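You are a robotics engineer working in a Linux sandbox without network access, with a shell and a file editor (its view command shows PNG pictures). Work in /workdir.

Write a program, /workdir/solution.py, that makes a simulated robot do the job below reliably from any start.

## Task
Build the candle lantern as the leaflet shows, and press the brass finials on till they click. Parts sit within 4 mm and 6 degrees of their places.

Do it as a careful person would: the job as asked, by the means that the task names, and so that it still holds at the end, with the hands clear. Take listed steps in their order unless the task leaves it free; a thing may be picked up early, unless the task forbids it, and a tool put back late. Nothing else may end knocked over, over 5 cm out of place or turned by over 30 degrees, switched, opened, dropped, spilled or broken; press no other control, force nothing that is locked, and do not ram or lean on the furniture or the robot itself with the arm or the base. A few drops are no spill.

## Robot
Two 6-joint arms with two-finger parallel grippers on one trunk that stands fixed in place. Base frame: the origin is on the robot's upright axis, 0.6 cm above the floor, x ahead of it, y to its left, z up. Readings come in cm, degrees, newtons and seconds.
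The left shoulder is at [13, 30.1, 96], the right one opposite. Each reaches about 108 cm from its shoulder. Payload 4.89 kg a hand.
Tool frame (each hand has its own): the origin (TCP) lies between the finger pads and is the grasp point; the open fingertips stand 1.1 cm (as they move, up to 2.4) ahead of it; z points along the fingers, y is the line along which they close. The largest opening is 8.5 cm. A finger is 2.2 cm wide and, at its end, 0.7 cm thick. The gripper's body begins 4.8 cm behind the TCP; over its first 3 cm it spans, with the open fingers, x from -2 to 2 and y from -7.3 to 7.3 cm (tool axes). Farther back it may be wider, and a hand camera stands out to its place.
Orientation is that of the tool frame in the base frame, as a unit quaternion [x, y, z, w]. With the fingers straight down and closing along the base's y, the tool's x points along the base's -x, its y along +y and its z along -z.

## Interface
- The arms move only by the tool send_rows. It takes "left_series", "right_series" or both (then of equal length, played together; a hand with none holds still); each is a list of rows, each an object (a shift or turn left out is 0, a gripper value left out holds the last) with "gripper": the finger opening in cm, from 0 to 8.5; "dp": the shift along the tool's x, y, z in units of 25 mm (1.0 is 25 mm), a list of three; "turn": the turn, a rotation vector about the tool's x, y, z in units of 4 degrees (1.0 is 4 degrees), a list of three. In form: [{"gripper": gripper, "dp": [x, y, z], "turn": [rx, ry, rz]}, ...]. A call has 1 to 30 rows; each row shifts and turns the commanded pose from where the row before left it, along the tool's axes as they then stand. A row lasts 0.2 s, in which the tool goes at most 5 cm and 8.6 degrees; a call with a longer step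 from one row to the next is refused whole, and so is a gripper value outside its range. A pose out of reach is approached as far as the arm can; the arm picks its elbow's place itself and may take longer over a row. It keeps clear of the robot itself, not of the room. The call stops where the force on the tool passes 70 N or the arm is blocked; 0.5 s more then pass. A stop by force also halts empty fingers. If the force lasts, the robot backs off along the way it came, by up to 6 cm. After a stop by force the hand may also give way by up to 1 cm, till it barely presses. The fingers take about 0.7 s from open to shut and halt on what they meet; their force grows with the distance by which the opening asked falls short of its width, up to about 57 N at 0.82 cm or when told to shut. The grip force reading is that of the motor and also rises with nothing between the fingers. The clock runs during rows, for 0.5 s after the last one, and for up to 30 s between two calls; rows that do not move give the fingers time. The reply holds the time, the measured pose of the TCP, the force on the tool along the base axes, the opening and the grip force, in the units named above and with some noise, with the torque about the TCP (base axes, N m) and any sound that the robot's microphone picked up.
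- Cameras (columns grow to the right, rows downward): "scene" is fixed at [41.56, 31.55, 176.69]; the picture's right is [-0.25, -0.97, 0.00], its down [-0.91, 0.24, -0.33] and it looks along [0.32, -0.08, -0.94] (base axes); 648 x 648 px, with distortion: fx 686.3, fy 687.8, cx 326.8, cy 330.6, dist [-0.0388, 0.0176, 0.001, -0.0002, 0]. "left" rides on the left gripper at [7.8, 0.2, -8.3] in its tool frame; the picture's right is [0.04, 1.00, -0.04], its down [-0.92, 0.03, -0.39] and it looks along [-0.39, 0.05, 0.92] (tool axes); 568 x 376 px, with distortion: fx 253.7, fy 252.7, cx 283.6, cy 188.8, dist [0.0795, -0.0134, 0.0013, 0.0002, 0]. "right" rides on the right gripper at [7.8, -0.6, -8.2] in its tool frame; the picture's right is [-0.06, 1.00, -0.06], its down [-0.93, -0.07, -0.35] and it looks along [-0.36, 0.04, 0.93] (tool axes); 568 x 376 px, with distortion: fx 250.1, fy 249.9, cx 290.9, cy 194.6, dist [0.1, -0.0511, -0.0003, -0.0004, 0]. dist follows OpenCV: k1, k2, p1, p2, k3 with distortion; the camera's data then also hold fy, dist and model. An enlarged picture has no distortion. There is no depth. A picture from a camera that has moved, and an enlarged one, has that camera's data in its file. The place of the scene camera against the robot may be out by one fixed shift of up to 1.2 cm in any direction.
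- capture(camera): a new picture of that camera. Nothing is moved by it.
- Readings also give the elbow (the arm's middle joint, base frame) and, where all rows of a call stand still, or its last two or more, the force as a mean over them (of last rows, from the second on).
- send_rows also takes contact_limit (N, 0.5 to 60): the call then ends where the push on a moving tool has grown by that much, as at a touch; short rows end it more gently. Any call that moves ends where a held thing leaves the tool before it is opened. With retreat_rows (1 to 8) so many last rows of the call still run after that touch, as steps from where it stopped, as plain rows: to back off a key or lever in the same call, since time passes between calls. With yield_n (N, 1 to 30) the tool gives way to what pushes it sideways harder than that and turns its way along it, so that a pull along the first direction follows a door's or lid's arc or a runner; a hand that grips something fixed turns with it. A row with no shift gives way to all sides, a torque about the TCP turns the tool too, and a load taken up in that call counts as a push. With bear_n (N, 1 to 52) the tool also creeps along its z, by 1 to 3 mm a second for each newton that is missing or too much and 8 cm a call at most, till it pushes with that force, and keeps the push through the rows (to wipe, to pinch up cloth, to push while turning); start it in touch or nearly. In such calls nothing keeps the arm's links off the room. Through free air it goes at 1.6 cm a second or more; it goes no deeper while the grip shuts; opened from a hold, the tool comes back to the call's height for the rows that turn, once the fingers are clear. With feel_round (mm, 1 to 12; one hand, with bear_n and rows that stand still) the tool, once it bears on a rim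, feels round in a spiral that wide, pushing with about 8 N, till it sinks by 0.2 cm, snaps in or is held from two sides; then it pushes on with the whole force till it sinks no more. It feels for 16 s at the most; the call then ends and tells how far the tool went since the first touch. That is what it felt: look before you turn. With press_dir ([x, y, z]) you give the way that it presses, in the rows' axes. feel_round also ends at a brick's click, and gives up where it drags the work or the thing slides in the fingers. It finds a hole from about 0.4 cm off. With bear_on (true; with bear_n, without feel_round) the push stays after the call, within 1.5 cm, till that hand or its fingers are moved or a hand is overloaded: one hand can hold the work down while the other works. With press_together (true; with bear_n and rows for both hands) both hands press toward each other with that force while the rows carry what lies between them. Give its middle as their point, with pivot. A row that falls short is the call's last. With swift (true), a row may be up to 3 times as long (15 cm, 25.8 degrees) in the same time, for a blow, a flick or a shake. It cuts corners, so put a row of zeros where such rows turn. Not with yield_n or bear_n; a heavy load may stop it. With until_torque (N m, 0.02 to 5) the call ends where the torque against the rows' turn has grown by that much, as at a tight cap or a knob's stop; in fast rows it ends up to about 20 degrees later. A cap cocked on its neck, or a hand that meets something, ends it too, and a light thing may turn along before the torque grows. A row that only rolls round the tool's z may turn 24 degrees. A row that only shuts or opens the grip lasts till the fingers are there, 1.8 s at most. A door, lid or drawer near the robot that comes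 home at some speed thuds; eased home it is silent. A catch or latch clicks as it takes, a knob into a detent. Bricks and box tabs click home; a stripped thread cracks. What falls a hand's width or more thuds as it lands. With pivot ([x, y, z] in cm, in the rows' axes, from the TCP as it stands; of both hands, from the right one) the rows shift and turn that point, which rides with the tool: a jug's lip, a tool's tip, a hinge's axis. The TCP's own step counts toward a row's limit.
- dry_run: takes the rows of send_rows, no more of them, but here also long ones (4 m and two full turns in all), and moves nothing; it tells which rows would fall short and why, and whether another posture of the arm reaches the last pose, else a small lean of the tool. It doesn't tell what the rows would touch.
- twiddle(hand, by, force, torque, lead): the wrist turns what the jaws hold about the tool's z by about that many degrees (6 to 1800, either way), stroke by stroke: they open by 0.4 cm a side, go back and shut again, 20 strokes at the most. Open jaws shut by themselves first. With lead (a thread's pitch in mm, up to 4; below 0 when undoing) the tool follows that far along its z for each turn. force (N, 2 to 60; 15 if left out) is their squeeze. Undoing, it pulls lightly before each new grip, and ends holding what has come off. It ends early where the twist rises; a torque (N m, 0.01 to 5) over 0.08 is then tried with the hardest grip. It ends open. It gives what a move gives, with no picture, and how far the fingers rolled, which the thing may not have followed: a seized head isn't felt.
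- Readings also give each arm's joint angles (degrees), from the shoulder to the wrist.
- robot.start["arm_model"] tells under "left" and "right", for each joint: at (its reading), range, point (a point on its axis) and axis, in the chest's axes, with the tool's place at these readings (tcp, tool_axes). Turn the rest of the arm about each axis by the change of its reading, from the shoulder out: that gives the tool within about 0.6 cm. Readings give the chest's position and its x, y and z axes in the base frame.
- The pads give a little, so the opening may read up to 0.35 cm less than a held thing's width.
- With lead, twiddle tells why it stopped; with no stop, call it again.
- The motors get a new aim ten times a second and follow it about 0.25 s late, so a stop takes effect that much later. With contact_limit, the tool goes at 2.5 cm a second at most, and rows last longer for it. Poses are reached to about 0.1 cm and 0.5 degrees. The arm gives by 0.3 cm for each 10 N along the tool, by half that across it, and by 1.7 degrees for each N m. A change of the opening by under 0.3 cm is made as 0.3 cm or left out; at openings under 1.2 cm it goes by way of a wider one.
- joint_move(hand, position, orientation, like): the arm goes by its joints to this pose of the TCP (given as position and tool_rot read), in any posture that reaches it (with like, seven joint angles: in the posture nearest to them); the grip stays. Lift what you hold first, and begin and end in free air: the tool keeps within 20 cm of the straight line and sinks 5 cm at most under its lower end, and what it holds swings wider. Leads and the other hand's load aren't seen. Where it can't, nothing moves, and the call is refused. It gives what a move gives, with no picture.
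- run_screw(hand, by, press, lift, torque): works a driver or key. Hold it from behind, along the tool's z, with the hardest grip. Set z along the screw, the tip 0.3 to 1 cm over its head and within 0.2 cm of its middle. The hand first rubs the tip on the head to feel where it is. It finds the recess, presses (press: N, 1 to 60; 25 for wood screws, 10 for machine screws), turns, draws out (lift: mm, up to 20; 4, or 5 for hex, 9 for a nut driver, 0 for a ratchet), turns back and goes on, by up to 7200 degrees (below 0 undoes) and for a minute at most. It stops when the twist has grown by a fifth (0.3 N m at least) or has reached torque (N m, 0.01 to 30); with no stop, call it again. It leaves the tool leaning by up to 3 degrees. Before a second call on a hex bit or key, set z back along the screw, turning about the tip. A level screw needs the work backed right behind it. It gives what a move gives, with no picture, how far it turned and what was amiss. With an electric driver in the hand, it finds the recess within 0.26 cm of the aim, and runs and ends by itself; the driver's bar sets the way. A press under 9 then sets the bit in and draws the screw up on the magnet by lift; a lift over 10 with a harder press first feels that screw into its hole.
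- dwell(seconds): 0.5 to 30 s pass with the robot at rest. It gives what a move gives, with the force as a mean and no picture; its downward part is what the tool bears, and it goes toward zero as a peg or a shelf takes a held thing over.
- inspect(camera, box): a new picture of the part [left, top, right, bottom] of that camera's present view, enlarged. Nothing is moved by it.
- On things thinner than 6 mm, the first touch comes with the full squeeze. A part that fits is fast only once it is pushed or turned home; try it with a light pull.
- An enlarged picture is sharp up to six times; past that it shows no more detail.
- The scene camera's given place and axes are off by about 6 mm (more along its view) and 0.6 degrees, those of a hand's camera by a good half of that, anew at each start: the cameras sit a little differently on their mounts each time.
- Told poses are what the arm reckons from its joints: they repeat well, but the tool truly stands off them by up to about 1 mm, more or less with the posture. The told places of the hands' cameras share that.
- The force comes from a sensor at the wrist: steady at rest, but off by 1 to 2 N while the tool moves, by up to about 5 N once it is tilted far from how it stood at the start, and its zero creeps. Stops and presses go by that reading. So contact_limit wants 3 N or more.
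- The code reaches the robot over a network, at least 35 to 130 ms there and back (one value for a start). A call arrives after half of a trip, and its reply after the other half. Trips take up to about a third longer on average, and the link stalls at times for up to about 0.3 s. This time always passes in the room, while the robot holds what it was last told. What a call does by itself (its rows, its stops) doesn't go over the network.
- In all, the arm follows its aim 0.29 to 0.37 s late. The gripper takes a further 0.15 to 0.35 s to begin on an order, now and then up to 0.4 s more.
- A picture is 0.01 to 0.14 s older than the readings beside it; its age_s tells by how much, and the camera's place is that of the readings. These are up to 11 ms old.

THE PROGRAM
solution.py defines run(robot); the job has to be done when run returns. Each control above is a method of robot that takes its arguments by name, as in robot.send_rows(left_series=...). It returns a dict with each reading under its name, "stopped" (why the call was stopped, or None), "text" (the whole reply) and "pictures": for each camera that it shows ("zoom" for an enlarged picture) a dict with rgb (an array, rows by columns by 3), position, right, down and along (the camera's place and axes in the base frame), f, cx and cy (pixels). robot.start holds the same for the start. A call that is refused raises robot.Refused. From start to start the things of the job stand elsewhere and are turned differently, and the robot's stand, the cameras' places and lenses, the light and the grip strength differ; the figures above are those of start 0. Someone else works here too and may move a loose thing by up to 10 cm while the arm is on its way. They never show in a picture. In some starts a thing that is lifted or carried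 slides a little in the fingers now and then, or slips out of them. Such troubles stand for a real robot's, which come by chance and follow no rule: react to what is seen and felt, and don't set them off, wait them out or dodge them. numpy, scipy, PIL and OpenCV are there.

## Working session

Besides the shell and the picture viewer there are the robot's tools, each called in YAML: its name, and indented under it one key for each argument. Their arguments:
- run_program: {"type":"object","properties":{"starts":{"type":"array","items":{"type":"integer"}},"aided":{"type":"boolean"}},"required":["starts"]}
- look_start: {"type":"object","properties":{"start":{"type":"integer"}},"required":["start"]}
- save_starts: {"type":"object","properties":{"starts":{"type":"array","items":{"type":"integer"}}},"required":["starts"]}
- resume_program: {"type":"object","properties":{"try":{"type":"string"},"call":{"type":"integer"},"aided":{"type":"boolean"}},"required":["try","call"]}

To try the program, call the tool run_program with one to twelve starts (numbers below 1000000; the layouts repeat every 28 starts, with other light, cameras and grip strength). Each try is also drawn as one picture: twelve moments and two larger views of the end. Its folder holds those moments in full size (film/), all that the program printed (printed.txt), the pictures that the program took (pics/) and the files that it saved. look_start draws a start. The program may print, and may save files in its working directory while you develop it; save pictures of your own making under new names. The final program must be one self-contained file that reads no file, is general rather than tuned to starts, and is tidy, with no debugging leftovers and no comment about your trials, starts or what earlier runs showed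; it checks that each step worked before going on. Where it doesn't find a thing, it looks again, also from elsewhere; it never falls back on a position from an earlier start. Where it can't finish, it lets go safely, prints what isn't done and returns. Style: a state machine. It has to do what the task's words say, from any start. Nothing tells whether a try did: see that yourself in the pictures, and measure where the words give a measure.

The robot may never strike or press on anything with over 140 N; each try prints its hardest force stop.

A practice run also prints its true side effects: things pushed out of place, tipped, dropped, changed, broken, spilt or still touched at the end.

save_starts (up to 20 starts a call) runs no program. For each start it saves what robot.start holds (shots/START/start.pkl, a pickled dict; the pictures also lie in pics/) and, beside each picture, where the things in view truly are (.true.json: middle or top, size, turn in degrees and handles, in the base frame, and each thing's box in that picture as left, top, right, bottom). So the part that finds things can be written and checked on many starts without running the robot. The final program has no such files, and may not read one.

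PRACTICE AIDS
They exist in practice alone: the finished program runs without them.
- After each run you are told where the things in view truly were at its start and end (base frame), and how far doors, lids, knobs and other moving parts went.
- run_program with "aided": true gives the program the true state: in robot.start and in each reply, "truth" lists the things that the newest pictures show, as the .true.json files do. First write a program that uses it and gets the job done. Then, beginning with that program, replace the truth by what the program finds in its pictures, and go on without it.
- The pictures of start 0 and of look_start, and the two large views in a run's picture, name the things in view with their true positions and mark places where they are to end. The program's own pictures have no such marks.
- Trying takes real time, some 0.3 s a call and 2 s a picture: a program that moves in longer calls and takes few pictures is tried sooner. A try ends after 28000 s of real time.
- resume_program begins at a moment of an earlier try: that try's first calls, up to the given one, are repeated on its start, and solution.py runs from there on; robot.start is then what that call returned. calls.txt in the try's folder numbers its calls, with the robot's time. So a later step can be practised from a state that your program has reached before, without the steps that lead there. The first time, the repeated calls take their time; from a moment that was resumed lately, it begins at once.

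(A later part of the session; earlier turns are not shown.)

```bash
cd /workdir && cat src/70_plan.py
```

```text
# ---------------------------------------------------------------- the leaflet's steps, and how parts can be held

# A part's place in the base's frame; how far above it the part enters; how far above it the fingers let go.
Step = collections.namedtuple("Step", "kind seat lead short")
Grip = collections.namedtuple("Grip", "T width back cost")


def leaflet_steps(kit, tiers):
    """The steps in the leaflet's order; within each, the far places come first."""
    corners = [np.array([a, b, 0]) * kit.pitch for a, b in QUADRANTS]
    steps = [Step("post", pose(corner), kit.tenon_length, 0) for corner in corners]
    steps.append(Step("candle", pose(), kit.ring_height, 0))
    for (tier, colour), yaw in itertools.product(enumerate(tiers), (90, 0, 180, 270)):
        seat = pose(R=rot(EZ, yaw)) @ pose((0, -kit.pitch, (2 * tier + 1) * kit.slat_rise))
        steps.append(Step(colour, seat, kit.post_height - 2 * tier * kit.slat_rise, 0 if tier else 0.9))
    steps.append(Step("top", pose(kit.post_height * EZ, rot(EZ, 90)), kit.peg_length, 0))
    return steps + [Step("finial", pose(corner + (kit.post_height + kit.top_thick) * EZ),
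                         kit.peg_length - kit.top_thick, 0.3) for corner in corners]


def symmetries(kind):
    """The turns that leave a part as it is."""
    if kind in SLATS:
        return np.array([pose()] + [pose(R=rot(axis, 180)) for axis in (EX, EY, EZ)])
    return np.array([pose(R=rot(EZ, yaw)) for yaw in range(0, 360, dict(base=360, top=180, post=90).get(kind, 15))])


def grip_at(solid, T, width, cost=0.0):
    """The grip with the tool at T in the part's frame; back is how far the tool must draw back to be clear."""
    return Grip(T, width, fingertip(width) - apply(inv(T), solid.vertices)[:, 2].min() + 0.9, cost)


def standoff(T, grip, share=1.0):
    return T @ pose(-share * grip.back * EZ)


@functools.cache
def grips(kit, kind):
    """The ways to hold a part. The fingers lean about the line along which they close."""
    found = []

    def add(point, lean, depth, width, cost, aside=0.0, frame=np.eye(3)):
        R = frame @ rot(EY, lean) @ tool_down()
        found.append(grip_at(kit.solids[kind], pose(point + R @ (aside, 0, depth - fingertip(width)), R), width, cost))

    def skimming(lean, lowest, edge=PAD_HALF):
        """The depth at which the pads' lowest corner lies so far under the point."""
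        return (lowest - edge * abs(math.sin(math.radians(lean)))) / math.cos(math.radians(lean))

    if kind == "base":
        for lean, yaw in itertools.product((0, -8, 8, -16, 16, 24), range(0, 360, 15)):
            add(kit.ring_height * EZ, lean, skimming(lean, 0.6), 2 * kit.ring_out, 0.3 * abs(lean), frame=rot(EZ, yaw))
    elif kind == "post":
        for lean, depth in itertools.product(range(-130, 131, 10), (1.3, 0.85, 0.3)):
            add((kit.post_height - 1.8) * EZ, lean, depth, 2 * kit.post_half, 0.15 * abs(lean) + 10 * (1.3 - depth))
        for lean, depth in itertools.product((-120, -105, -90, -75, -60, 60, 75, 90, 105, 120), (0.85, 0.5)):
            add(2.5 * EZ, lean, depth, 2 * kit.post_half, 30 - 10 * depth)
    elif kind == "candle":
        for lean, below in itertools.product(range(-130, 131, 10), (2.0, 5.0)):
            if below < 3 or abs(lean) > 55:
                add((kit.candle_height - below) * EZ, lean, 1.0, 2 * kit.candle_radius, 0.15 * abs(lean) + below)
    elif kind == "top":
        for lean, roll in itertools.product(range(-40, 41, 10), range(-30, 31, 10)):
            add(kit.handle_height * EZ, lean, 1.0, 2 * kit.handle_radius, 0.15 * abs(lean) + 0.6 * abs(roll),
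                frame=rot(EX, roll))
    elif kind == "finial":
        for lean, (depth, aside) in itertools.product(range(-150, 151, 10), ((0.8, 0), (0.6, 0), (0.55, 0.45))):
            add((kit.finial_height - kit.head) * EZ, lean, depth, 2 * kit.head,
                0.1 * abs(lean) + 20 * (0.8 - depth) + 10 * aside, aside * np.sign(lean * (abs(lean) - 90)))
        for skew, (depth, aside) in itertools.product(range(-54, 55, 18), ((0.8, 0), (0.54, 0.45), (0.54, -0.45))):
            across, rim = rot(EY, skew) @ EZ, -np.sign(skew) * kit.stem * EX
            crown = (kit.finial_height - kit.head) * EZ + kit.head * across
            add((crown + rim) / 2, 0, depth, (crown - rim) @ across, 30 + 0.5 * abs(skew) + 20 * abs(aside), aside,
                rot(EY, skew) @ rot(EX, 90))
    else:
        for lean, x, depth in itertools.product(range(-45, 46, 9), range(-2, 3), (1.3, 0.85, 0.5)):
            add(np.array([x, 0, kit.waist]), lean, depth, 2 * kit.slat_thick,
                0.15 * abs(lean) + 1.5 * abs(x) + 20 * (1.3 - depth))
        for lean, x, (out, depth) in itertools.product(range(-36, 37, 18), (-1, 1), ((-0.5, 0.55), (0.3, 1.5))):
            add(np.array([x * (kit.slat_half + out), 0, kit.slat_rise]), lean, depth, 2 * kit.slat_thick, 36 + 20 * out)
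        for lean, z, depth in itertools.product(range(54, 127, 18), (-1, 0, 1), (1.3, 0.7)):
            add(np.array([kit.slat_half, 0, z]), lean, depth, 2 * kit.slat_thick, 50 - 15 * depth)
        across = (0, kit.waist), (kit.slat_half - 0.8, kit.slat_rise)
        for lean, (x, half) in itertools.product(range(-60, 61, 15), across):
            aside = PAD_HALF * np.clip(lean / 35, -1, 1)
            add(np.array([x, 0.1 - kit.slat_thick, 0]), lean, skimming(lean, 0, PAD_HALF - abs(aside)), 2 * half,
                0.3 * abs(lean), aside, rot(EX, -90))
    return found


# ---------------------------------------------------------------- planning the moves

# A pose of a part; the straight way that it needs above that; the loose part that lies there, if any.
Spot = collections.namedtuple("Spot", "T lead cost part", defaults=(0.0, None))
Hold = collections.namedtuple("Hold", "arm spot grip T opening")

# The ways to set a part down for a new grip: its turn, the range of its headings, the cost.
UPENDED, ON_SIDE = rot(EY, 90), rot(EX, 90)
SLAT_STANDS = ((np.eye(3), 180, 0), (UPENDED, 180, 25), (ON_SIDE, 180, 5))
STANDS = dict(base=(), top=((np.eye(3), 180, 0),), post=((np.eye(3), 90, 25), (ON_SIDE, 360, 10)),
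              candle=((np.eye(3), 1, 0), (UPENDED, 360, 25)), finial=((np.eye(3), 1, 0), (UPENDED, 360, 10)),
              teal=SLAT_STANDS, red=SLAT_STANDS)


def spot_of(cell, part):
    """Where a loose part lies. A round one is taken as rolled so that its y is level."""
    R, points = part.T[:3, :3], apply(part.T, probes(part.solid))
    if part.kind in ROUND:
        R = rot(EZ, heading(R[:, 2])) @ rot(EY, angle_between(R[:, 2], EZ))
    leads = [2.4 if part.kind == "post" else 1.7]
    leads += [rise + 0.9 for rise in np.arange(0, 14, 0.6) if clearance(points + rise * EZ, 0.0, cell.built, 0.3) < 0.3]
    return Spot(pose(part.T[:3, 3], R), max(leads), 0.0, part)


def seat_of(base, step):
    return Spot(shifted(base @ step.seat, step.short * EZ), step.lead - step.short + 0.6)


def bare_places(cell, kind):
    """A few places with room for such a part: best amid the mat and well away from all else, last beside the mat."""
    corners = cell.ground[-1].solid.vertices[:, :2]
    low, high = corners.min(0), corners.max(0)
    grid = np.array([(x, y, 0.9) for x in np.arange(low[0], high[0]) for y in np.arange(low[1] - 7, high[1] + 7)])
    points, inward = apply(cell.mat, grid), np.minimum(grid[:, :2] - low, high - grid[:, :2])
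    beside = inward[:, 1] < 0
    room = np.min([distances(points, cell.things(), 12), abs(inward).min(1) + 0.5]
                  + [field.distance(points) - 2 * beside for field in cell.fields], axis=0)
    needed = dict(top=8.5, post=6.5, finial=2.5).get(kind, 4.8)
    drawback = 0.3 * abs(grid[:, 0] - low[0] - 10) + 8 * beside
    for _ in range(7):
        best = np.argmax(np.where(room < needed, -np.inf, room.clip(0, needed + 2) - drawback))
        if room[best] < needed:
            return
        room[np.linalg.norm(points - points[best], axis=1) < 9] = 0
        yield np.r_[points[best, :2], cell.table - MAT_THICKNESS * beside[best]]


def resting(solid, R, place):
    """The pose in which a solid, turned by R, has its middle over a place and its lowest point level with it."""
    return pose(place - np.r_[(R @ solid.centre)[:2], (solid.vertices @ R[2]).min()], R)


def resting_spots(cell, kind):
    """Poses in which a part can be set down."""
    return [Spot(resting(cell.kit.solids[kind], rot(EZ, yaw) @ turn, place), 1.5,
                 cost + 2 * rank + 60 * (place[2] < cell.table))
            for rank, place in enumerate(bare_places(cell, kind)) for turn, headings, cost in STANDS[kind]
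            for yaw in range(0, headings, 30)]


class Planner:
    """Finds the cheapest way to bring a part to a goal, setting it down for a new grip where need be.

    costs holds, for each spot, arm, grip and symmetry, what it costs to hold the part there like that.
    At first it only tells of reach; clearance is looked into for the entries that a best way uses.
    """

    REGRIP, UNTESTED, MOST_MOVES = 60.0, 5.0, 4

    def __init__(self, cell, kind, starts, goals, held=None, whim=0.0):
        """Starts are spots; or there are none, and held is the arm and the grip that hold the part now."""
        self.cell, self.kind, self.held = cell, kind, held
        self.only = starts[0].part if len(starts) == 1 else None  # a part is never in its own way
        self.arms = list(cell.arms.values())
        self.grips = grips(cell.kit, kind) + ([held[1]] if held else [])
        self.spots = starts + goals + resting_spots(cell, kind)
        self.starts, self.goals = np.arange(len(starts)), len(starts) + np.arange(len(goals))
        self.openings = {}
        self.tools = symmetries(kind) @ np.array([grip.T for grip in self.grips])[:, None]
        self.costs = np.array([self.reach_costs(spot) for spot in self.spots])
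        self.costs += whim * cell.random.random(self.costs.shape)

    def reach_costs(self, spot):
        """The first costs for a spot, by arm, grip and symmetry."""
        cell, tools = self.cell, spot.T @ self.tools
        grip, turn = np.nonzero((tools[..., 2, 2] < 0.05) & (abs(tools[..., 2, 1]) < 0.6))
        T, (back, cost) = tools[grip, turn], np.array([(g.back, g.cost) for g in self.grips])[grip].T
        passed = np.array([T] * 3)
        passed[1, :, 2, 3] += spot.lead
        passed[2, :, :3, 3] -= back[:, None] * T[:, :3, 2]
        cost = (cost + spot.cost) / 2 + self.UNTESTED + 12 * (1 + T[:, 2, 2]) + 10 * abs(T[:, 2, 1])
        cost += 20 * (0.5 - T[:, 2, :3] @ unit(cell.mounts["left"][:3, 3] - 4 * EZ)).clip(0)  # a low camera
        failures = sum((np.linalg.norm(offset[:, :3, 3], axis=1) < 5) & (abs(offset[:, 1, 1]) > 0.9)
                       for offset in (inv(failed) @ T for failed in cell.misgrips))
        cost += np.where(failures > 1, np.inf, 50 * failures)
        costs = np.full((len(self.arms),) + tools.shape[:2], np.inf)
        costs[:, grip, turn] = [cost + arm.kin.strain(passed).max(0) + 4 * cell.trespass(arm, T) for arm in self.arms]
        return costs

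    def best_way(self):
        """The entries of costs along the cheapest way, from the first pick to the last release; or None."""
        costs = self.costs.min(3).reshape(len(self.spots), -1)
        lying, holding = np.full(len(costs), np.inf), np.full(costs.shape[1], np.inf)
        lying[self.starts] = 0
        if self.held:
            holding[(self.arms.index(self.held[0]) + 1) * len(self.grips) - 1] = 0
        layers = []
        for move in range(self.MOST_MOVES):
            picks = lying[:, None] + costs
            releases = (picks.min(0) if move or not self.held else holding) + costs
            lying = releases.min(1) + self.REGRIP
            layers.append((picks.argmin(0), releases.argmin(1), lying[self.goals]))
            lying[:self.goals[-1] + 1] = np.inf
        totals = np.array([layer[2] for layer in layers])
        if totals.min() == np.inf:
            return None
        last, goal = np.unravel_index(totals.argmin(), totals.shape)
        way, spot = [], self.goals[goal]
        for picked_at, held_by, _ in layers[last::-1]:
            arm, grip = divmod(held_by[spot], len(self.grips))
            way = [(s, arm, grip, self.costs[s, arm, grip].argmin()) for s in (picked_at[held_by[spot]], spot)] + way
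            spot = way[0][0]
        self.total = totals.min()  #DEV
        return way[1:] if self.held else way

    def tightness(self, entry):
        """What the lack of room costs for an entry. Notes the best opening for it."""
        cell, (arm, spot, grip, T, _) = self.cell, self.hold(entry)
        things = cell.things(but=spot.part or self.only)
        corners = apply(T, fingers(round(grip.width, 1)).vertices)
        if clearance(corners, 0.0, cell.ground) < 0.03 or cell.arm_room(arm, T, things, 0.3) < 0.2:
            return np.inf
        room = -np.inf
        for spare in (0.9, 0.55, 0.35):
            if room < min(spare, 0.5):
                free = min(cell.hand_room(T, grip.width + 2 * spare, things, 0.6), spare + 0.05)
                if free > room + 0.03:
                    room, self.openings[entry] = free, grip.width + 2 * spare
        for share in (0.5, 1.0):
            room = cell.hand_room(standoff(T, grip, share), self.openings[entry], things, room)
        if room < 0.03 or cell.arm_room(arm, standoff(T, grip), things, 0.3) < 0.2:
            return np.inf
        part, others = Thing(cell.kit.solids[self.kind], spot.T), [t for t in cell.loose if t in things]
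        for height in np.arange(spot.lead, 0, -1.2):
            above = shifted(T, height * EZ)
            if (cell.arm_room(arm, above, things, 0.3) < 0.2 or cell.hand_room(above, grip.width, things, 0.1) < 0.03
                    or clearance(apply(part.T, probes(part.solid)) + height * EZ, 0.0, others, 0) < -0.18):
                return np.inf
        return 60 * max(0.5 - room, 0)

    def hold(self, entry):
        spot, arm, grip, turn = entry
        return Hold(self.arms[arm], self.spots[spot], self.grips[grip], self.spots[spot].T @ self.tools[grip, turn],
                    self.openings.get(entry))

    def reachable(self, entry):
        """Whether the hand can get to an entry from above, both empty and with the part."""
        arm, spot, grip, T, opening = self.hold(entry)
        part = Thing(self.cell.kit.solids[self.kind], spot.T, self.kind)
        things = self.cell.things(but=spot.part or self.only)
        aloft = arm.kin.nearest(shifted(T, (self.cell.table + 32 - T[2, 3]) * EZ))
        return (self.cell.route(arm, standoff(T, grip), aloft, opening, things + [part]) is not None
                and (not spot.lead or self.cell.route(arm, shifted(T, spot.lead * EZ), aloft, grip.width, things,
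                                                      part.at(inv(T) @ spot.T)) is not None))

    def first_move(self):
        """The holds for the pick (unless the part is held) and the release of the first move; or None."""
        tested, reached = set(), set()
        while (way := self.best_way()) is not None:
            order = [way[0], way[-1]] + way
            entry = next((e for e in order if e not in tested), None)
            if entry is not None:
                tested.add(entry)
                self.costs[entry] += self.tightness(entry) - self.UNTESTED
                continue
            entry = next((e for e in order if e not in reached), None)
            if entry is None:
                self.way, self.tested = way, tested  #DEV
                return [self.hold(e) for e in way[:1 if self.held else 2]]
            reached.add(entry)
            if not self.reachable(entry):
                self.costs[entry] = np.inf
        self.tested = tested  #DEV
        return None


def lantern_at(kit, base, steps):
    return [Thing(kit.solids[step.kind], base @ step.seat, step.kind) for step in steps]


def base_place(cell, steps):
    """A pose near the base's own at which all slats are within reach, and the loose parts in the way there."""
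    kind = steps[5].kind
    entries = np.array([shifted(s.seat, (s.lead + 1) * EZ) for s in steps if s.kind == kind])
    easy = np.array([g.T for g in grips(cell.kit, kind) if g.T[2, 2] < -0.94 and g.cost < 6])
    tools = (entries[:, None, None] @ symmetries(kind)[[0, 3]] @ easy[:, None]).reshape(len(entries), -1, 4, 4)
    start, points, options = cell.base.T, probes(cell.base.solid), []
    for shift, toward, yaw in itertools.product((0, 1.5, 3, 4.2), range(90, 271, 30), (0, -8, 8, -16, 16, -24, 24)):
        T = start @ pose(rot(EZ, toward) @ EX * shift, rot(EZ, yaw))
        strain = np.min([arm.kin.strain(T @ tools).min(1) for arm in cell.arms.values()], axis=0).max()
        if strain < np.inf:
            if not shift and not yaw:
                return start, []
            swept = np.vstack([apply(P, points) for P in line(start, T, 1.5, 8)])
            in_way = [part for part in cell.loose if clearance(swept, 0.0, [part]) < 0.4]
            options.append((3 * strain + 1.5 * shift + 0.6 * abs(yaw) + 40 * len(in_way), T, in_way))
    return min(options, key=lambda option: option[0])[1:] if options else (start, [])


def hemmed_in(cell, base, steps):
    """The loose parts that could no longer be picked once the lantern has grown on a base at this pose."""
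    ahead = copy.copy(cell)
    for part in cell.loose:
        if np.linalg.norm((part.middle - base[:3, 3])[:2]) < 21:
            turn = [step.kind for step in steps].index(part.kind)
            ahead.built = [cell.base.at(base)] + lantern_at(cell.kit, base, steps[:turn])
            ahead.loose = [other for other in cell.loose if other.kind in [step.kind for step in steps[turn:]]]
            goals = [seat_of(base, step) for step in steps if step.kind == part.kind]
            if Planner(ahead, part.kind, [spot_of(ahead, part)], goals).first_move() is None:
                yield part


def move_aside(cell, part, whim=0.0, held=None):
    """The first move that takes a part to a free place well away from the lantern and from where it is."""
    goals = [spot for spot in resting_spots(cell, part.kind)
             if gap(spot.T, cell.base.T)[0] > 16 and (held or gap(spot.T, part.T)[0] > 4)]
    starts = [] if held else [spot_of(cell, part)]
    return Planner(cell, part.kind, starts, goals, held, whim).first_move() if goals else None


def blockers(cell, part):
    """The loose parts that have to go before this one can be picked, the nearest first."""
    ahead, found = copy.copy(cell), []
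    away = {other: np.linalg.norm(other.middle - part.middle) for other in cell.loose if other is not part}
    near = sorted((other for other in away if away[other] < other.solid.radius + 9), key=away.get)
    ahead.loose = [other for other in cell.loose if other not in near]
    for other in near[::-1] if move_aside(ahead, part) else ():
        ahead.loose.append(other)
        if not move_aside(ahead, part):
            found.insert(0, ahead.loose.pop())
    return found


def ways_out(cell, part):
    """The level shifts that would take a cramped part more into the open and not to the desk's edge, the best first."""
    things, options = cell.things(but=part), []
    front = cell.ground[-1].solid.vertices[:, 0].min()

    def room(shift):
        """The least and the mean room around the part if it is shifted so."""
        moved = part.at(shifted(part.T, shift + 0.3 * EZ))
        least = cell.part_room(moved, things) if cell.part_room(moved, cell.ground) > -0.3 else -np.inf
        return least, distances(apply(moved.T, probes(part.solid)), things, 4).mean()

    (least_now, mean_now), x = room(0), apply(inv(cell.mat), part.middle)[0]
    if outline([part])[:, 2].min() > cell.table + 3:
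        return []
    along = heading(part.T[:3, 0 if part.kind in SLATS else 2])
    for yaw in [along, along + 180, *(heading(cell.base.T[:3, 0]) + np.arange(0, 360, 15))]:
        way, costs = rot(EZ, yaw) @ EX, {}
        for length in range(1, 18):
            (least, mean), nearer = room(length * way), -length * way @ cell.mat[:3, 0]
            if least < min(least_now, 0.4) - 0.2 or nearer > max(x - front - 5, 0.5):
                break
            if mean > mean_now + 0.2 and length > 1:
                costs[length] = 0.2 * length + 0.2 * max(nearer, 0) - 2 * mean
        if costs:
            options += [(costs[length], length * way) for length in {min(costs), min(costs, key=costs.get)}]
    return [shift for _, shift in sorted(options, key=lambda option: option[0])]


def pushes(cell, part):
    """Yields a point behind a part, as near its middle as can be, and the shift for a fingertip from there."""
    things, points = cell.things(but=part), apply(part.T, probes(part.solid)) - part.middle
    levels = [z for z in points[:, 2].min() + (0.2, 1.7) if z < 0.3]
    for aside, shift, z in itertools.product(sorted(np.linspace(-3, 3, 15), key=abs), ways_out(cell, part), levels):
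        way, across = unit(shift), np.cross(EZ, unit(shift))
        off = abs(points @ across - aside)
        tip = part.middle + aside * across + ((points[off < 1.6] @ way).min(initial=0) - 1.9) * way + z * EZ
        track = np.linspace(tip, tip + shift + 0.8 * way, 30)
        if (off.min() < 0.3 and clearance(track, 0.7, things) > 0
                and all(field.distance(track).min() > 0.1 for field in cell.fields)):
            yield tip, track[-1] - tip


def nudge_stroke(cell, part):
    """An arm, and the tool poses between which its shut fingertips push a part more into the open; or None."""
    things = cell.things(but=part)
    for tip, shift in itertools.islice(pushes(cell, part), 60):
        for lean, side, roll in itertools.product((10, 25, 35, 50), range(0, 360, 45), (90, -90, 0, 180)):
            R = tool_down(heading(shift) + roll, lean, heading(shift) + side)
            start = pose(tip - np.r_[fingertip(0) * R[:2, 2], (fingers(0).vertices @ R[2]).min()], R)
            end = shifted(start, shift)
            for arm in cell.arms.values():
                if (arm.kin.strain(np.array([start, end])).max() < np.inf
                        and all(cell.room(arm, T, 0, things, within=0.2) > 0.1 for T in line(start, end, 1.0)[::-1])
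                        and all(cell.room(arm, shifted(start, z * EZ), 0, things + [part]) > 0.1 for z in range(5))):
                    return arm, start, end
    return None
```

```bash
cd /workdir && cat src/80_steps.py
```

```text
# ---------------------------------------------------------------- looking at the work

SURVEY_POINTS = ((-4, 52), (-3, 28), (-8, 14), (-10, 0), (-8, -14), (-3, -28), (-4, -52))
SEARCHES = ((0.25, 0.15), (0.5, 0.25, 0.15), (1.2, 0.5, 0.2), (2.5, 1.2, 0.5, 0.2))


def look_at_leaflet(cell, attempt):
    """Views of the space behind the mat; from the second attempt on, a hand also looks from nearer."""
    views = [cell.look("scene", cell.patch((9, 30), (-24, 24), 24), 0)] + [cell.look(hand) for hand in HANDS]
    if attempt:
        arm = cell.arms[HANDS[attempt % 2]]
        direction = cell.mat[:3, :3] @ (-1, 0.1 * attempt * arm.kin.side, 0.8)
        T = cell.vantage(arm, apply(cell.mat, (21, 0, 13)), 45, direction)
        if T is not None:
            cell.go(arm, T)
            views.insert(0, cell.look(arm.name))
            cell.park(arm)
    return views


def look_aside(cell, arm):
    """Notes the tall things on this hand's side of the mat, as seen from three places close together."""
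    side, views = arm.kin.side, []
    T = cell.vantage(arm, apply(cell.mat, (-8, side * (FLANK + 10), 18)), 44, EZ - side * cell.mat[:3, 1])
    if T is not None:
        for shift in ((0, 0, 0), (3, 0, 0), (1.5, -2.6, 0)):
            cell.go(arm, arm.kin.nearest(T @ pose(cell.mounts[arm.name][:3, :3] @ shift)))
            views.append(cell.look(arm.name))
        cell.peaks = np.vstack([cell.peaks, tall_points(cell, views)])
        LOG.say('aside', len(cell.peaks), *(np.percentile(apply(inv(cell.mat), cell.peaks), (0, 50, 100), axis=0).T if len(cell.peaks) else ()))  #DEV


def look_around(cell, attempt):
    """Views of the mat and of what flanks it, from the hands and the scene camera; each attempt from other sides."""
    views, left, right = [], *cell.arms.values()
    direction = EZ + 0.5 * (attempt > 0) * rot(EZ, 100 * attempt) @ EX
    for arm, order in ((left, SURVEY_POINTS), (right, SURVEY_POINTS[::-1])):
        if not cell.fields:
            look_aside(cell, arm)
        for x, y in order:
            point, flank = apply(cell.mat, (x, y, 0)), abs(y) > FLANK
            if min(left, right, key=lambda a: np.linalg.norm(point - a.kin.origin)) is arm:
                T = cell.vantage(arm, point, 46 if flank or attempt % 3 == 2 else 36,
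                                 EZ - 0.6 * np.sign(y) * cell.mat[:3, 1] if flank else direction)
                if T is not None:
                    cell.go(arm, T)
                    views.append(cell.look(arm.name))
        cell.park(arm)
    return views + [cell.look("scene", cell.patch((-26, 20), (y - 22, y + 22), 0), 0) for y in (-32, 0, 32)]


def lantern_play(cell, shift=0.4, turn=2.0):
    return Play(cell.built, (shift, shift, 0.05), (0, 0, turn), cell.base.T)


def lantern_support(cell, views, scenery):
    scores = np.array([edge_support(thing, views, scenery) for thing in cell.built])
    return scores[:, 0] @ scores[:, 1] / (scores[:, 1].sum() + 10)


def put_lantern(cell, T):
    change = T @ inv(cell.base.T)
    for thing in cell.built:
        thing.T = change @ thing.T


def find_lantern(cell, views):
    """Finds what has been built so far, also if it has been moved."""
    before = cell.base.T
    fit(list(itertools.product(cell.built, views)), [lantern_play(cell)], cell.things(), (0.6, 0.25))
    if lantern_support(cell, views, cell.things()) > 0.6:
        return
    put_lantern(cell, before)
    found = Survey(cell, views, cell.fixtures + [t for t in cell.loose if t.kind == "top"]).complete(["base"])
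    if not found:
        raise Setback("the lantern is not where it was")
    turn = wrap(heading(found[0].T[:3, 0]) - heading(before[:3, 0]), 90)
    put_lantern(cell, pose(np.r_[found[0].T[:2, 3], before[2, 3]], rot(EZ, turn) @ before[:3, :3]))


def lodged(cell, steps):
    """Parts as they would be had they dropped into one of the next places, or got stuck on the way in."""
    return [Thing(cell.kit.solids[step.kind], shifted(cell.base.T @ step.seat, rise * EZ), step.kind, rest=ANYHOW)
            for step in steps if step.kind == steps[0].kind for rise in np.arange(0, step.lead + 0.5, 0.4)]


def take_stock(cell, steps, attempt):
    """Finds the lantern, the loose parts for these steps, and what stands around them."""
    views = look_around(cell, attempt)
    find_lantern(cell, views)
    survey = Survey(cell, views, cell.things())
    for part in cell.loose:
        survey.settle(part)
    kept = [part for part in cell.loose if survey.confirms(part)]
    spare = steps[:1] if attempt > 3 else []  # in case something else has been taken for the next part
    wanted = (collections.Counter([step.kind for step in steps + spare] + ["rack"])
              - collections.Counter(t.kind for t in kept + cell.fixtures))
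    inside = survey.likeliest(lodged(cell, steps)) if cell.fields and steps and wanted[steps[0].kind] else []
    found = survey.complete(list((wanted - collections.Counter(t.kind for t in inside)).elements()))
    if not cell.fields:
        survey.adjust(kept + found, cell.onlookers)
        cell.corrections["scene"] = inv(views[-1].told) @ views[-1].T
        cell.ground = [slab(cell, *DESK, (-40, -MAT_THICKNESS)), slab(cell, *measure_mat(survey), (-2, 0))]
    cell.fields = map_surroundings(survey, FLANK + 4 * attempt)
    cell.fixtures += [t for t in found if t.kind == "rack"]
    cell.loose = kept + inside + [t for t in found if t.kind != "rack"]
    LOG.say('stock', len(kept), [(t.kind, apply(inv(cell.mat), t.middle).round(1).tolist(), t.dbg) for t in found], REJ); REJ.clear()  #DEV
    for part in list(cell.loose):
        troublesome = attempt > 0 and part in found or attempt > 1 and part.kind == steps[0].kind
        if part not in inside and (troublesome or part.rest is ANYHOW or fitness(part, views, cell.things()) < 0.7):
            look_closer(cell, part)
        if part.kind == "candle" and part in found:
            find_wick(cell, part)


def close_views(cell, part, asides):
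    """Yields enlarged views of a part, taken by the nearer hand from above and so much aside."""
    arm = min(cell.arms.values(), key=lambda a: np.linalg.norm(part.middle - a.kin.origin))
    for aside in asides:
        T = cell.vantage(arm, part.middle, 32, EZ + aside)
        if T is not None:
            cell.go(arm, T)
            yield cell.look(arm.name, outline([part]), 1.5)


def look_closer(cell, part):
    """Fits a loose part anew, as seen from close by and from three sides; forgets it if it is none after all."""
    views = list(close_views(cell, part, [0.6 * rot(EZ, yaw) @ EX for yaw in (80, 180, 280)]))
    seen = part.at(part.T)
    support = Survey(cell, views, cell.things(but=part)).settle(seen)
    LOG.say('closer', part.kind, len(views), support, sixD(inv(cell.mat) @ seen.T))  #DEV
    if support > 0.7:
        part.T, part.rest = seen.T, seen.rest
    elif support < least_support(cell, part) - 0.07 and len(views) > 1:
        cell.loose.remove(part)


def wick_evidence(cell, view, candle, end):
    """Above 0 if the view shows a thin stub at the upper end of the candle posed so, below 0 if it shows none."""
    heights = cell.kit.candle_height + np.linspace(0.3, 0.75, 6)
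    stub = apply(end, np.outer(heights, EZ))
    pixels = view.project(stub)
    stub = stub[view.shows(pixels) & ~view.hidden(stub, [candle]) & (sample(view.rgb, pixels[None])[0].min(1) < 248)]
    if len(stub) < 3 or view.hidden(apply(end, turned([(0.6, z) for z in heights], 8)), cell.things(candle)).any():
        return 0.0
    pixels_per_cm = view.f / np.linalg.norm(stub[0] - view.T[:3, 3])
    disc = cv2.getStructuringElement(cv2.MORPH_ELLIPSE, (round(0.4 * pixels_per_cm) | 1,) * 2)
    grey = np.log(cv2.GaussianBlur(view.rgb.mean(2, dtype=np.float32), (0, 0), 1) + 10)
    ridges = cv2.morphologyEx(grey, cv2.MORPH_CLOSE, disc) - cv2.morphologyEx(grey, cv2.MORPH_OPEN, disc)
    contrast = np.median(sample(cv2.dilate(ridges, disc), view.project(stub)[None]))
    LOG.say('wick', view.camera, contrast)  #DEV
    return float(np.clip(contrast - 0.06, -0.03, 0.2))


def find_wick(cell, candle):
    """Turns the candle's pose end for end if the wick is not at its upper end."""
    ends = candle.T, candle.T @ pose(cell.kit.candle_height * EZ, rot(EY, 180))
    asides = -0.3 * EX, 0.5 * ends[0][:3, 2], 0.5 * ends[1][:3, 2]
    lead = 0.03 * candle.T[2, 2]  # it is unlikely to stand on its wick
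    for view in itertools.chain([cell.look("scene", outline([candle]), 1.5)], close_views(cell, candle, asides)):
        lead += wick_evidence(cell, view, candle, ends[0]) - wick_evidence(cell, view, candle, ends[1])
        if abs(lead) > 0.05:
            break
    candle.T = ends[0] if lead >= 0 else ends[1]


def without_spin(part, before):
    """A round part's pose, turned about its own axis no more than the pose before."""
    if part.kind not in ROUND:
        return part.T
    return pose(part.T[:3, 3], turn_onto(before[:3, 2], part.T[:3, 2]) @ before[:3, :3])


def refit(part, play, views, scenery, searches):
    """Fits a part where it is expected; wider searches follow while the fit is not good. Returns its support."""
    expected, best, pose_of_best = part.T, -1.0, None
    for reaches in searches:
        part.T = expected
        fit([(part, view) for view in views], [play()], scenery, reaches)
        support = fitness(part, views, scenery)
        LOG.say('  refit', part.kind, reaches[0], *[edge_support(part, [v], scenery) for v in views], sixD(inv(expected) @ without_spin(part, expected)))  #DEV
        if support > best + 0.04:
            best, pose_of_best = support, without_spin(part, expected)
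        if best > 0.78:
            break
    part.T = pose_of_best
    return best


def sight_part(cell, arm, part):
    """Measures a loose part with the camera of the hand that is about to pick it."""
    survey = Survey(cell, [cell.look(arm.name, outline([part]), 1.5)], cell.things(but=part))
    seen, other = part.at(part.T), part.at(part.T)
    support = refit(seen, lambda: resting_play(seen), survey.views, survey.known, SEARCHES[:3])
    if support < 0.86 and survey.colour_support(seen) > 0 and (better := survey.settle(other) - 0.05) > support:
        support, seen = better, other
    LOG.say('  colour', support, survey.colour_support(seen))  #DEV
    if support < 0.85 and support + 0.3 * survey.colour_support(seen) < 0.8:
        raise Setback(f"the {NAMES[part.kind]} is not where it was")
    part.T, part.rest = without_spin(seen, part.T), seen.rest


def sight_lantern(cell, arm, extra, lantern):
    """Views from both hands of the lantern (if given) and one more thing; all is placed as this hand sees it."""
    marks = Thing(pads(round(arm.width, 2)), arm.at)
    views = [cell.look(hand.name, outline([extra, marks] + lantern), 1.5) for hand in (arm, cell.other(arm))]
    for view in views:
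        view.screens = [Thing(t.solid, t.T, fuzz=-0.03) for t in view.screens if not t.kind]
    plays = [Play(views[1:], 0.2, 0.03)] + ([lantern_play(cell)] if lantern else [])
    scenery = cell.things() + [extra]
    for reaches in SEARCHES[1:]:
        fit(list(itertools.product(lantern or [marks], views)), plays, scenery, reaches)
        LOG.say('  lantern', *[float(lantern_support(cell, [v], scenery)) for v in views], 'pads', *[edge_support(marks, [v], scenery) for v in views], *[(p.used * p.sigma)[[0, 1, 2, 5]] * (1, 1, 1, 57) for p in plays])  #DEV
        if not lantern or lantern_support(cell, views, scenery) > 0.6:
            return views
    raise Setback("the lantern is not where it was")


def sight_load(cell, arm, at_lantern):
    """Measures how the part sits in the fingers."""
    load = arm.load
    held = load.at(arm.at @ load.T)
    views = sight_lantern(cell, arm, held, cell.built if at_lantern else [])
    contact = arm.at @ pose((fingertip(arm.width) - 0.7) * EZ)
    turn = (3 if load.kind in ROUND + ("top",) else 0.7, 6, 1.5)
    if refit(held, lambda: Play([held], (0.4, 0.08, 0.4), turn, contact), views, cell.things(), SEARCHES) < 0.5:
        raise Setback(f"the {NAMES[load.kind]} is not seen in the fingers")
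    load.T = inv(arm.at) @ held.T


def sight_seated(cell, arm, step):
    """The part of a step as it is seen on the lantern; if it does not show from here, the hand looks from elsewhere."""
    part = Thing(cell.kit.solids[step.kind], cell.base.T @ step.seat, step.kind, rest=ANYHOW)
    for direction in (None, (-0.5, 0.4, 1), (-0.5, -0.4, 1)):
        if direction and (T := cell.vantage(arm, part.middle, 30, cell.base.T[:3, :3] @ direction)) is not None:
            cell.go(arm, T)
        views = sight_lantern(cell, arm, part, cell.built)
        part.T = cell.base.T @ step.seat
        if refit(part, lambda: Play([part], (0.12, 0.12, 0.6), 2), views, cell.things(), SEARCHES[:3]) > 0.67:
            return part
    raise Setback(f"the {NAMES[step.kind]} is not seen in its place")


def is_seated(part, seat):
    return any(alike(seat @ turn, without_spin(part, seat), 0.35, 5) for turn in symmetries(part.kind))


# ---------------------------------------------------------------- handling the parts

TOUCH, HARDEST_PRESS = 6.0, 55.0  # N


def creep(arm, T, step=0.45, limit=TOUCH):
    """Goes straight to T, slowly and only as far as the first touch. Returns how far short of T that came."""
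    touched = arm.follow(line(arm.aim, T, step, 3) + [T], contact_limit=limit)
    return gap(arm.at, T)[0] if touched else 0.0


def glide(arm, T, step=1.2):
    stopped = arm.follow(line(arm.aim, T, step, 4) + [T])
    if stopped:
        raise Setback(stopped)


def insert(arm, T):
    """Lowers the load till the tool is at T; where the load meets a rim, the tool feels round for the way in."""
    creep(arm, T)
    for _ in range(2):
        if arm.at[2, 3] - T[2, 3] > 0.45:
            arm.follow([arm.aim] * 2, bear_n=10, feel_round=3, press_dir=(-arm.at[2, :3]).round(4).tolist())
            arm.aim = arm.at.copy()


def close_on(arm, T, grip, part):
    """Goes in from the standoff and shuts the fingers on a part."""
    glide(arm, standoff(T, grip))
    if creep(arm, T) > 0.25:
        glide(arm, standoff(T, grip))
        raise Setback(f"the fingers touched something on their way to the {NAMES[part.kind]}")
    opening = arm.opening
    if abs(arm.grip(grip.width - 0.55 if part.kind == "candle" else max(grip.width - 0.9, 0)) + 0.08 - grip.width) > 0.3:
        arm.grip(opening)
        glide(arm, standoff(T, grip))
        raise Setback(f"the fingers did not close on the {NAMES[part.kind]}")


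def let_go(arm, grip, opening):
    arm.grip(opening)
    glide(arm, arm.kin.nearest(standoff(arm.aim, grip)), 1.0)


def lift_clear(cell, arm):
    """Feels its way straight up, till the hand is above all parts."""
    arm.aim = arm.at.copy()
    rise = cell.table + 22 - arm.at[2, 3]
    if rise > 0.5:
        arm.follow(arm.climb(arm.aim, rise)[1:], contact_limit=2.5 * TOUCH)


def push_along(cell, arm, start, end):
    """Lowers the shut fingertips to start, feels its way to end and draws them back."""
    cell.go(arm, shifted(start, 4 * EZ), 0)
    if creep(arm, start):
        glide(arm, shifted(arm.aim, 0.4 * EZ))
    creep(arm, shifted(end, (arm.aim[2, 3] - end[2, 3]) * EZ), 0.3)
    glide(arm, shifted(arm.aim, unit(start[:3, 3] - end[:3, 3])))
    lift_clear(cell, arm)


def set_down(cell, arm):
    """Lowers the load onto a bare place till it touches, however it sits in the fingers, and lets go."""
    load, things = arm.load, cell.obstacles(arm)
    turns = [arm.at[:3, :3]] + [tool_down(yaw) for yaw in range(0, 360, 45)]
    for place, R in itertools.product(bare_places(cell, load.kind), turns):
        T = resting(load.solid, R @ load.T[:3, :3], place + 5 * EZ) @ inv(load.T)
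        if (cell.room(arm, shifted(T, -5 * EZ), arm.width, things) > -0.3
                and cell.route(arm, arm.aim, T, arm.width, things, load)):
            cell.travel(arm, T)
            break
    creep(arm, shifted(arm.aim, (cell.table - MAT_THICKNESS - arm.aim[2, 3]) * EZ))
    arm.load = None
    arm.grip(arm.width + 2)
    lift_clear(cell, arm)


def press_pose(cell, finial, whim):
    """An arm and a tool pose in which the shut fingertips just touch a finial's crown, as upright as can be."""
    crown, options = apply(finial.T, cell.kit.finial_height * EZ), []
    for arm in cell.arms.values():
        outward = heading(crown - arm.kin.origin)
        for lean, side, roll in itertools.product(range(0, 41, 5), (0, -25, 25), (0, 90, -90, 180)):
            R = tool_down(outward + side + roll, lean, outward + side)
            edge = -unit(R[2] * (1, 1, 0)) * (PAD_HALF - 0.1, PAD_THICK - 0.1, 0) * min(lean / 15, 1)
            T = pose(crown - R @ (edge + fingertip(0) * EZ), R)
            strain = arm.kin.strain(np.array([T, shifted(T, 2.5 * EZ)])).max()
            options.append((strain + lean + 0.1 * gap(arm.at, T)[0] + whim * cell.random.random(), arm, T))
    for cost, arm, T in sorted(options, key=lambda option: option[0]):
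        if cost < np.inf and cell.room(arm, shifted(T, -0.5 * EZ), 0, cell.things(but=finial)) > 0.3:
            return arm, T
    raise Setback("no hand can press this finial")


def press_home(arm, T):
    """Pushes straight down from above T, harder and harder till it clicks."""
    above = shifted(T, 1.0 * EZ)
    glide(arm, above)
    arm.follow([above] * 2)
    zero, clicks = arm.force, arm.clicks
    way = unit(-EZ - 0.5 * T[2, 2] * T[:3, 2])  # the arm gives most along the tool
    creep(arm, shifted(T, -1.2 * EZ), 0.3)
    for _ in range(14):
        push = arm.force - zero
        LOG.say('press', push, arm.at[:3, 3] - T[:3, 3])  #DEV
        if arm.clicks > clicks or push[2] > HARDEST_PRESS or gap(arm.at, T)[0] > 0.7:
            break
        deeper = shifted(arm.aim, 0.35 * way + 0.01 * push * (1, 1, 0))
        arm.follow(line(arm.aim, deeper, 0.2) + [deeper] * 2, contact_limit=4 * TOUCH)
    glide(arm, arm.kin.nearest(shifted(T, 2.5 * EZ)))
```

```bash
cd /workdir && cat src/90_job.py
```

```text
# ---------------------------------------------------------------- the job

class State(enum.Enum):
    """Each state is carried out by the method of Job with its name, which returns the next state."""
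    CALIBRATE = enum.auto()
    READ_LEAFLET = enum.auto()
    SURVEY = enum.auto()
    PREPARE = enum.auto()
    PLAN = enum.auto()
    PICK = enum.auto()
    SLIDE = enum.auto()
    NUDGE = enum.auto()
    CARRY = enum.auto()
    PUT = enum.auto()
    CHECK = enum.auto()
    PRESS = enum.auto()
    RECOVER = enum.auto()
    REPLAN = enum.auto()
    SET_DOWN = enum.auto()
    FINISH = enum.auto()
    END = enum.auto()


class Job:
    """The state machine that builds the lantern."""

    PATIENCE = 8  # setbacks in a row
    MOVES = 30    # moves planned without a part going in
    NUDGES = 4    # likewise
    PRESSES = 3   # tries to make one finial click

    def __init__(self, robot):
        self.cell = Cell(robot)
        self.todo = None       # the leaflet's steps that are left
        self.unclicked = {}    # the finials that sit loose on their pegs, and how often each was pressed
        self.pick_hold = self.put_hold = None
        self.step = None       # the step that the present move completes, if it does
        self.set_aside = []
        self.setbacks = 0      # since a part last went in
        self.moves = 0         # likewise
        self.nudges = 0        # likewise
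        self.misses = 0        # since the last pick
        self.old_clicks = 0    # those heard before the newest part was put on

    def run(self):
        state = State.CALIBRATE
        while state is not State.END:
            LOG.say(state.name, 'cpu', round(time.process_time()))  #DEV
            try:
                state = getattr(self, state.name.lower())()
            except Setback as setback:
                print(LOG.n, end=' '); LOG.say('SETBACK', setback)  #DEV
                print(f"{state.name.lower()}: {setback}")
                self.setbacks += 1
                state = State.RECOVER if self.setbacks <= self.PATIENCE else State.FINISH

    @property
    def arm(self):
        return self.put_hold.arm

    @property
    def holding(self):
        return any(arm.load for arm in self.cell.arms.values())

    @property
    def clicks(self):
        return sum(arm.clicks for arm in self.cell.arms.values())

    @property
    def next_steps(self):
        return [step for step in self.todo if step.kind == self.todo[0].kind]

    @property
    def whim(self):
        """After a setback, some chance enters the choice of grips, so that a bad one is not tried over and over."""
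        return 8.0 * max(self.setbacks - 1, 0)

    def calibrate(self):
        cell = self.cell
        first_sight(cell)
        arm = calibrate(cell, self.setbacks)
        cell.park(arm)
        onlookers = ("scene", cell.other(arm).name)
        for camera in onlookers:
            if not calibrate_onlooker(cell, camera):
                raise Setback(f"the {camera} camera does not show the base")
        cell.onlookers, self.setbacks = onlookers, 0
        return State.READ_LEAFLET

    def read_leaflet(self):
        cell = self.cell
        views = look_at_leaflet(cell, self.setbacks)
        leaflet = find_leaflet(cell, views)
        tiers = leaflet and (read_tiers(leaflet, views[:1]) or read_tiers(leaflet, views))
        if not tiers:
            raise Setback("the leaflet could not be read")
        cell.fixtures = [leaflet]
        self.todo, self.setbacks = leaflet_steps(cell.kit, tiers), 0
        return State.SURVEY

    def survey(self):
        take_stock(self.cell, self.todo, self.setbacks)
        self.tick_off()
        return State.PREPARE

    def tick_off(self):
        """Counts a loose part as built in if it sits in one of the next places. Returns whether one does."""
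        cell = self.cell
        for step, part in itertools.product(self.next_steps, cell.loose):
            if part.kind == step.kind and is_seated(part, cell.base.T @ step.seat):
                part.T = cell.base.T @ step.seat
                cell.loose.remove(part)
                cell.built.append(part)
                if part.kind == "finial":
                    self.unclicked[part] = 0
                self.todo = [other for other in self.todo if other is not step]
                self.setbacks = self.moves = self.nudges = 0
                LOG.fresh = True  #DEV
                return True
        return False

    def prepare(self):
        """Before the first post goes in: draws the base within reach, and clears the parts that it would hem in."""
        cell = self.cell
        if len(cell.built) > 1:
            return State.PLAN
        place, in_way = base_place(cell, self.todo)
        for part in itertools.chain(in_way, hemmed_in(cell, place, self.todo)):
            if self.begin_aside(part):
                return State.PICK
        if place is not cell.base.T and not in_way:
            here = Spot(cell.base.T, 0.0, part=cell.base)
            if self.begin(Planner(cell, "base", [here], [Spot(place, 0.0)], whim=self.whim).first_move()):
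                return State.PICK
        return State.PLAN

    def begin(self, move, step=None, goal=None):
        if self.moves >= self.MOVES:
            raise Setback("too many moves have led nowhere")
        if move is not None:
            self.moves += 1
            self.pick_hold, self.put_hold = move[0], move[-1]
            self.step = step if self.put_hold.spot is goal else None
            LOG.say('move', self.arm.name, move[0].spot.part and move[0].spot.part.kind, self.step and self.step.kind, *[(angle_between(h.T[:3, 2], -EZ), h.opening - h.grip.width) for h in move], *[self.arm.kin.joints(h.T).round() for h in move], sixD(move[0].grip.T))  #DEV
        return move is not None

    def begin_aside(self, part):
        """Looks for a way to put a part aside, unless that has been done with it several times."""
        if self.set_aside.count(part) > 2 or not self.begin(move_aside(self.cell, part, self.whim)):
            return False
        self.set_aside.append(part)
        return True

    def begin_step(self, starts, held=None):
        """Looks for a way to bring a part to one of the next places."""
        for step in self.next_steps[:2 + self.setbacks]:
            goal = seat_of(self.cell.base.T, step)
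            if self.begin(Planner(self.cell, step.kind, starts, [goal], held, self.whim).first_move(), step, goal):
                return True
        return False

    def plan(self):
        """Plans the next move toward the leaflet's next step; a part that is in the way is dealt with first."""
        cell = self.cell
        if any(count < self.PRESSES for count in self.unclicked.values()):
            return State.PRESS
        if not self.todo:
            return State.FINISH
        kind = self.todo[0].kind
        if kind == LOG.STOP: return State.FINISH  #DEV
        strays = [part for part in cell.loose if lies_on_base(cell, part)]
        parts = [part for part in strays or cell.loose if part.kind == kind]
        if not parts and not strays:
            raise Setback(f"no {NAMES[kind]} is to be seen")
        if parts and self.begin_step([spot_of(cell, part) for part in parts]):
            return State.PICK
        stuck = list(strays or parts)
        for part in stuck:
            if (strays or part not in parts) and self.begin_aside(part):
                return State.PICK
            stuck += [other for other in blockers(cell, part) if other not in stuck]
        return State.NUDGE

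    def nudge(self):
        """Pushes a part into the open if, after a second look, it still lies too near something to be gripped."""
        cell, kind = self.cell, self.todo[0].kind
        cell.misgrips.clear()
        for part in cell.loose if self.setbacks and self.nudges < self.NUDGES else ():
            if part.kind == kind and (stroke := nudge_stroke(cell, part)):
                LOG.say('nudge', stroke[0].name, sixD(stroke[1]), sixD(stroke[2]))  #DEV
                self.nudges += 1
                push_along(cell, *stroke)
                cell.loose.remove(part)
                return State.SURVEY
        raise Setback(f"there is no way to bring a {NAMES[kind]} to its place")

    def pick(self):
        """Measures the part from close by, grips it and lifts it free."""
        cell, (arm, spot, grip, T, opening) = self.cell, self.pick_hold
        part, before = spot.part, spot.part.T
        cell.take_up(arm, [T, self.put_hold.T])
        cell.travel(arm, standoff(T, grip), opening)
        sight_part(cell, arm, part)
        T = part.T @ inv(before) @ T
        if not alike(T, self.pick_hold.T, 0.3, 4):
            return State.PREPARE
        cell.misgrips.append(T)
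        close_on(arm, T, grip, part)
        cell.misgrips.clear()
        if part is cell.base:
            return State.SLIDE
        cell.loose.remove(part)
        part.T = inv(arm.at) @ T @ inv(grip.T)
        arm.load, self.misses = part, 0
        glide(arm, shifted(T, spot.lead * EZ), 0.8)
        return State.CARRY

    def slide(self):
        """Draws the bare base over the mat."""
        arm, grip, start = self.arm, self.put_hold.grip, self.arm.at
        try:
            creep(arm, shifted(self.put_hold.T, (arm.aim[2, 3] - self.put_hold.T[2, 3]) * EZ), limit=2 * TOUCH)
        finally:
            put_lantern(self.cell, arm.at @ inv(start) @ self.cell.base.T)
            let_go(arm, grip, self.put_hold.opening)
        sight_part(self.cell, arm, self.cell.base)
        return State.PLAN

    def target(self):
        """The tool pose that puts the load, as it sits in the fingers, at its spot."""
        arm, spot, grip, T, _ = self.put_hold
        now = seat_of(self.cell.base.T, self.step).T if self.step else spot.T
        return now @ inv(spot.T) @ T @ inv(grip.T) @ inv(arm.load.T)

    def carry(self):
        """Brings the load over its spot and measures it there."""
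        cell, arm, lead = self.cell, self.arm, self.put_hold.spot.lead
        for _ in range(3):
            before = self.target()
            cell.travel(arm, arm.kin.nearest(shifted(before, (lead + 2) * EZ)))
            sight_load(cell, arm, self.step is not None)
            if not alike(self.put_hold.T, self.target(), 1.5, 8):
                return State.REPLAN
            if alike(before, self.target(), 0.6, 5):
                return State.PUT
        raise Setback(f"the {NAMES[arm.load.kind]} keeps sliding in the fingers")

    def put(self):
        """Lowers the load into its place, or onto a bare place, and lets go."""
        cell, (arm, spot, grip, _, opening) = self.cell, self.put_hold
        part, T, self.old_clicks = arm.load, self.target(), self.clicks
        entry = shifted(T, spot.lead * EZ)
        glide(arm, entry)
        (insert if self.step else creep)(arm, shifted(T, -0.05 * EZ))
        LOG.say('put', arm.at[:3, 3] - T[:3, 3], gap(arm.at, T))  #DEV
        if arm.at[2, 3] - T[2, 3] > 0.55:
            glide(arm, entry)
            raise Setback(f"the {NAMES[part.kind]} did not go in")
        part.T, arm.load = arm.at @ part.T, None
        let_go(arm, grip, opening)
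        if self.step:
            return State.CHECK
        part.T = self.put_hold.T @ inv(grip.T)
        part.rest = Rest(lifts=(outline([part])[:, 2].min() - cell.table,) * 2)
        cell.loose.append(part)
        return State.SURVEY if self.misses else State.PREPARE

    def check(self):
        """Looks whether the part sits in its place; if not, it counts as loose again."""
        self.cell.loose.append(sight_seated(self.cell, self.arm, self.step))
        if not self.tick_off():
            raise Setback(f"the {NAMES[self.step.kind]} does not sit right")
        return State.PLAN

    def press(self):
        """Presses a finial home with the shut fingertips. An easy one may have clicked as it was put on."""
        cell = self.cell
        finial = min(self.unclicked, key=self.unclicked.get)
        arm, T = press_pose(cell, finial, 10.0 * self.unclicked[finial])
        self.unclicked[finial] += 1
        LOG.say('presser', arm.name, angle_between(T[:3, 2], -EZ), arm.kin.joints(T).round())  #DEV
        before = finial.middle
        cell.go(arm, shifted(T, 2.5 * EZ), 0)
        sight_lantern(cell, arm, finial, cell.built)
        press_home(arm, shifted(T, finial.middle - before))
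        if self.clicks == self.old_clicks:
            raise Setback("the finial did not click")
        del self.unclicked[finial]
        return State.PLAN

    def recover(self):
        """Goes back as far as the setback calls for."""
        cell = self.cell
        if not cell.onlookers:
            return State.CALIBRATE
        if self.todo is None:
            return State.READ_LEAFLET
        self.misses += 1
        if self.holding and self.misses == 1:
            find_lantern(cell, [cell.look(camera, cell.patch((-20, 14), (-20, 20))) for camera in cell.lenses])
            return State.CARRY
        for arm in cell.arms.values():
            lift_clear(cell, arm)
        if self.holding:
            return State.REPLAN if self.misses == 2 else State.SET_DOWN
        return State.SURVEY

    def replan(self):
        """Plans anew from the grip as it is now: to the part's place or, after setbacks, back onto the mat."""
        load = self.arm.load
        held = self.arm, grip_at(load.solid, inv(load.T), self.put_hold.grip.width)
        onward = self.misses < 2 and load.kind == self.todo[0].kind and self.begin_step([], held)
        if onward or self.begin(move_aside(self.cell, load, self.whim, held)):
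            self.cell.take_up(self.arm, [self.put_hold.T])
            return State.CARRY
        return State.SET_DOWN

    def set_down(self):
        set_down(self.cell, self.arm)
        return State.SURVEY

    def finish(self):
        """Lets go of what is held, takes the hands clear and tells what is not done."""
        cell = self.cell
        for arm in sorted(cell.arms.values(), key=lambda a: gap(a.at, cell.mat)[0]) if cell.built else ():
            with contextlib.suppress(Setback):
                if arm.load:
                    lift_clear(cell, arm)
                    set_down(cell, arm)
            with contextlib.suppress(Setback):
                lift_clear(cell, arm)
                cell.park(arm)
        if self.todo is None:
            print("Not done: no part of the lantern has been put in.")
            return State.END
        counts = collections.Counter(step.kind for step in self.todo)
        left = [f"{count} x {NAMES[kind]} not put in" for kind, count in counts.items()]
        left += [f"{len(self.unclicked)} x finial not heard to click"] * bool(self.unclicked)
        print(f"Not done: {', '.join(left)}." if left else "The lantern is built, and all four finials clicked.")
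        print('t', round(LOG.t), 'n', LOG.n, 'cpu', round(time.process_time()))  #DEV
        return State.END


def run(robot):
    job = Job(robot)  #DEV
    try: return job.run()  #DEV
    except Exception: return traceback.print_exc(file=sys.stdout)  #DEV
    finally: LOG.save(job.cell)  #DEV
    Job(robot).run()
```

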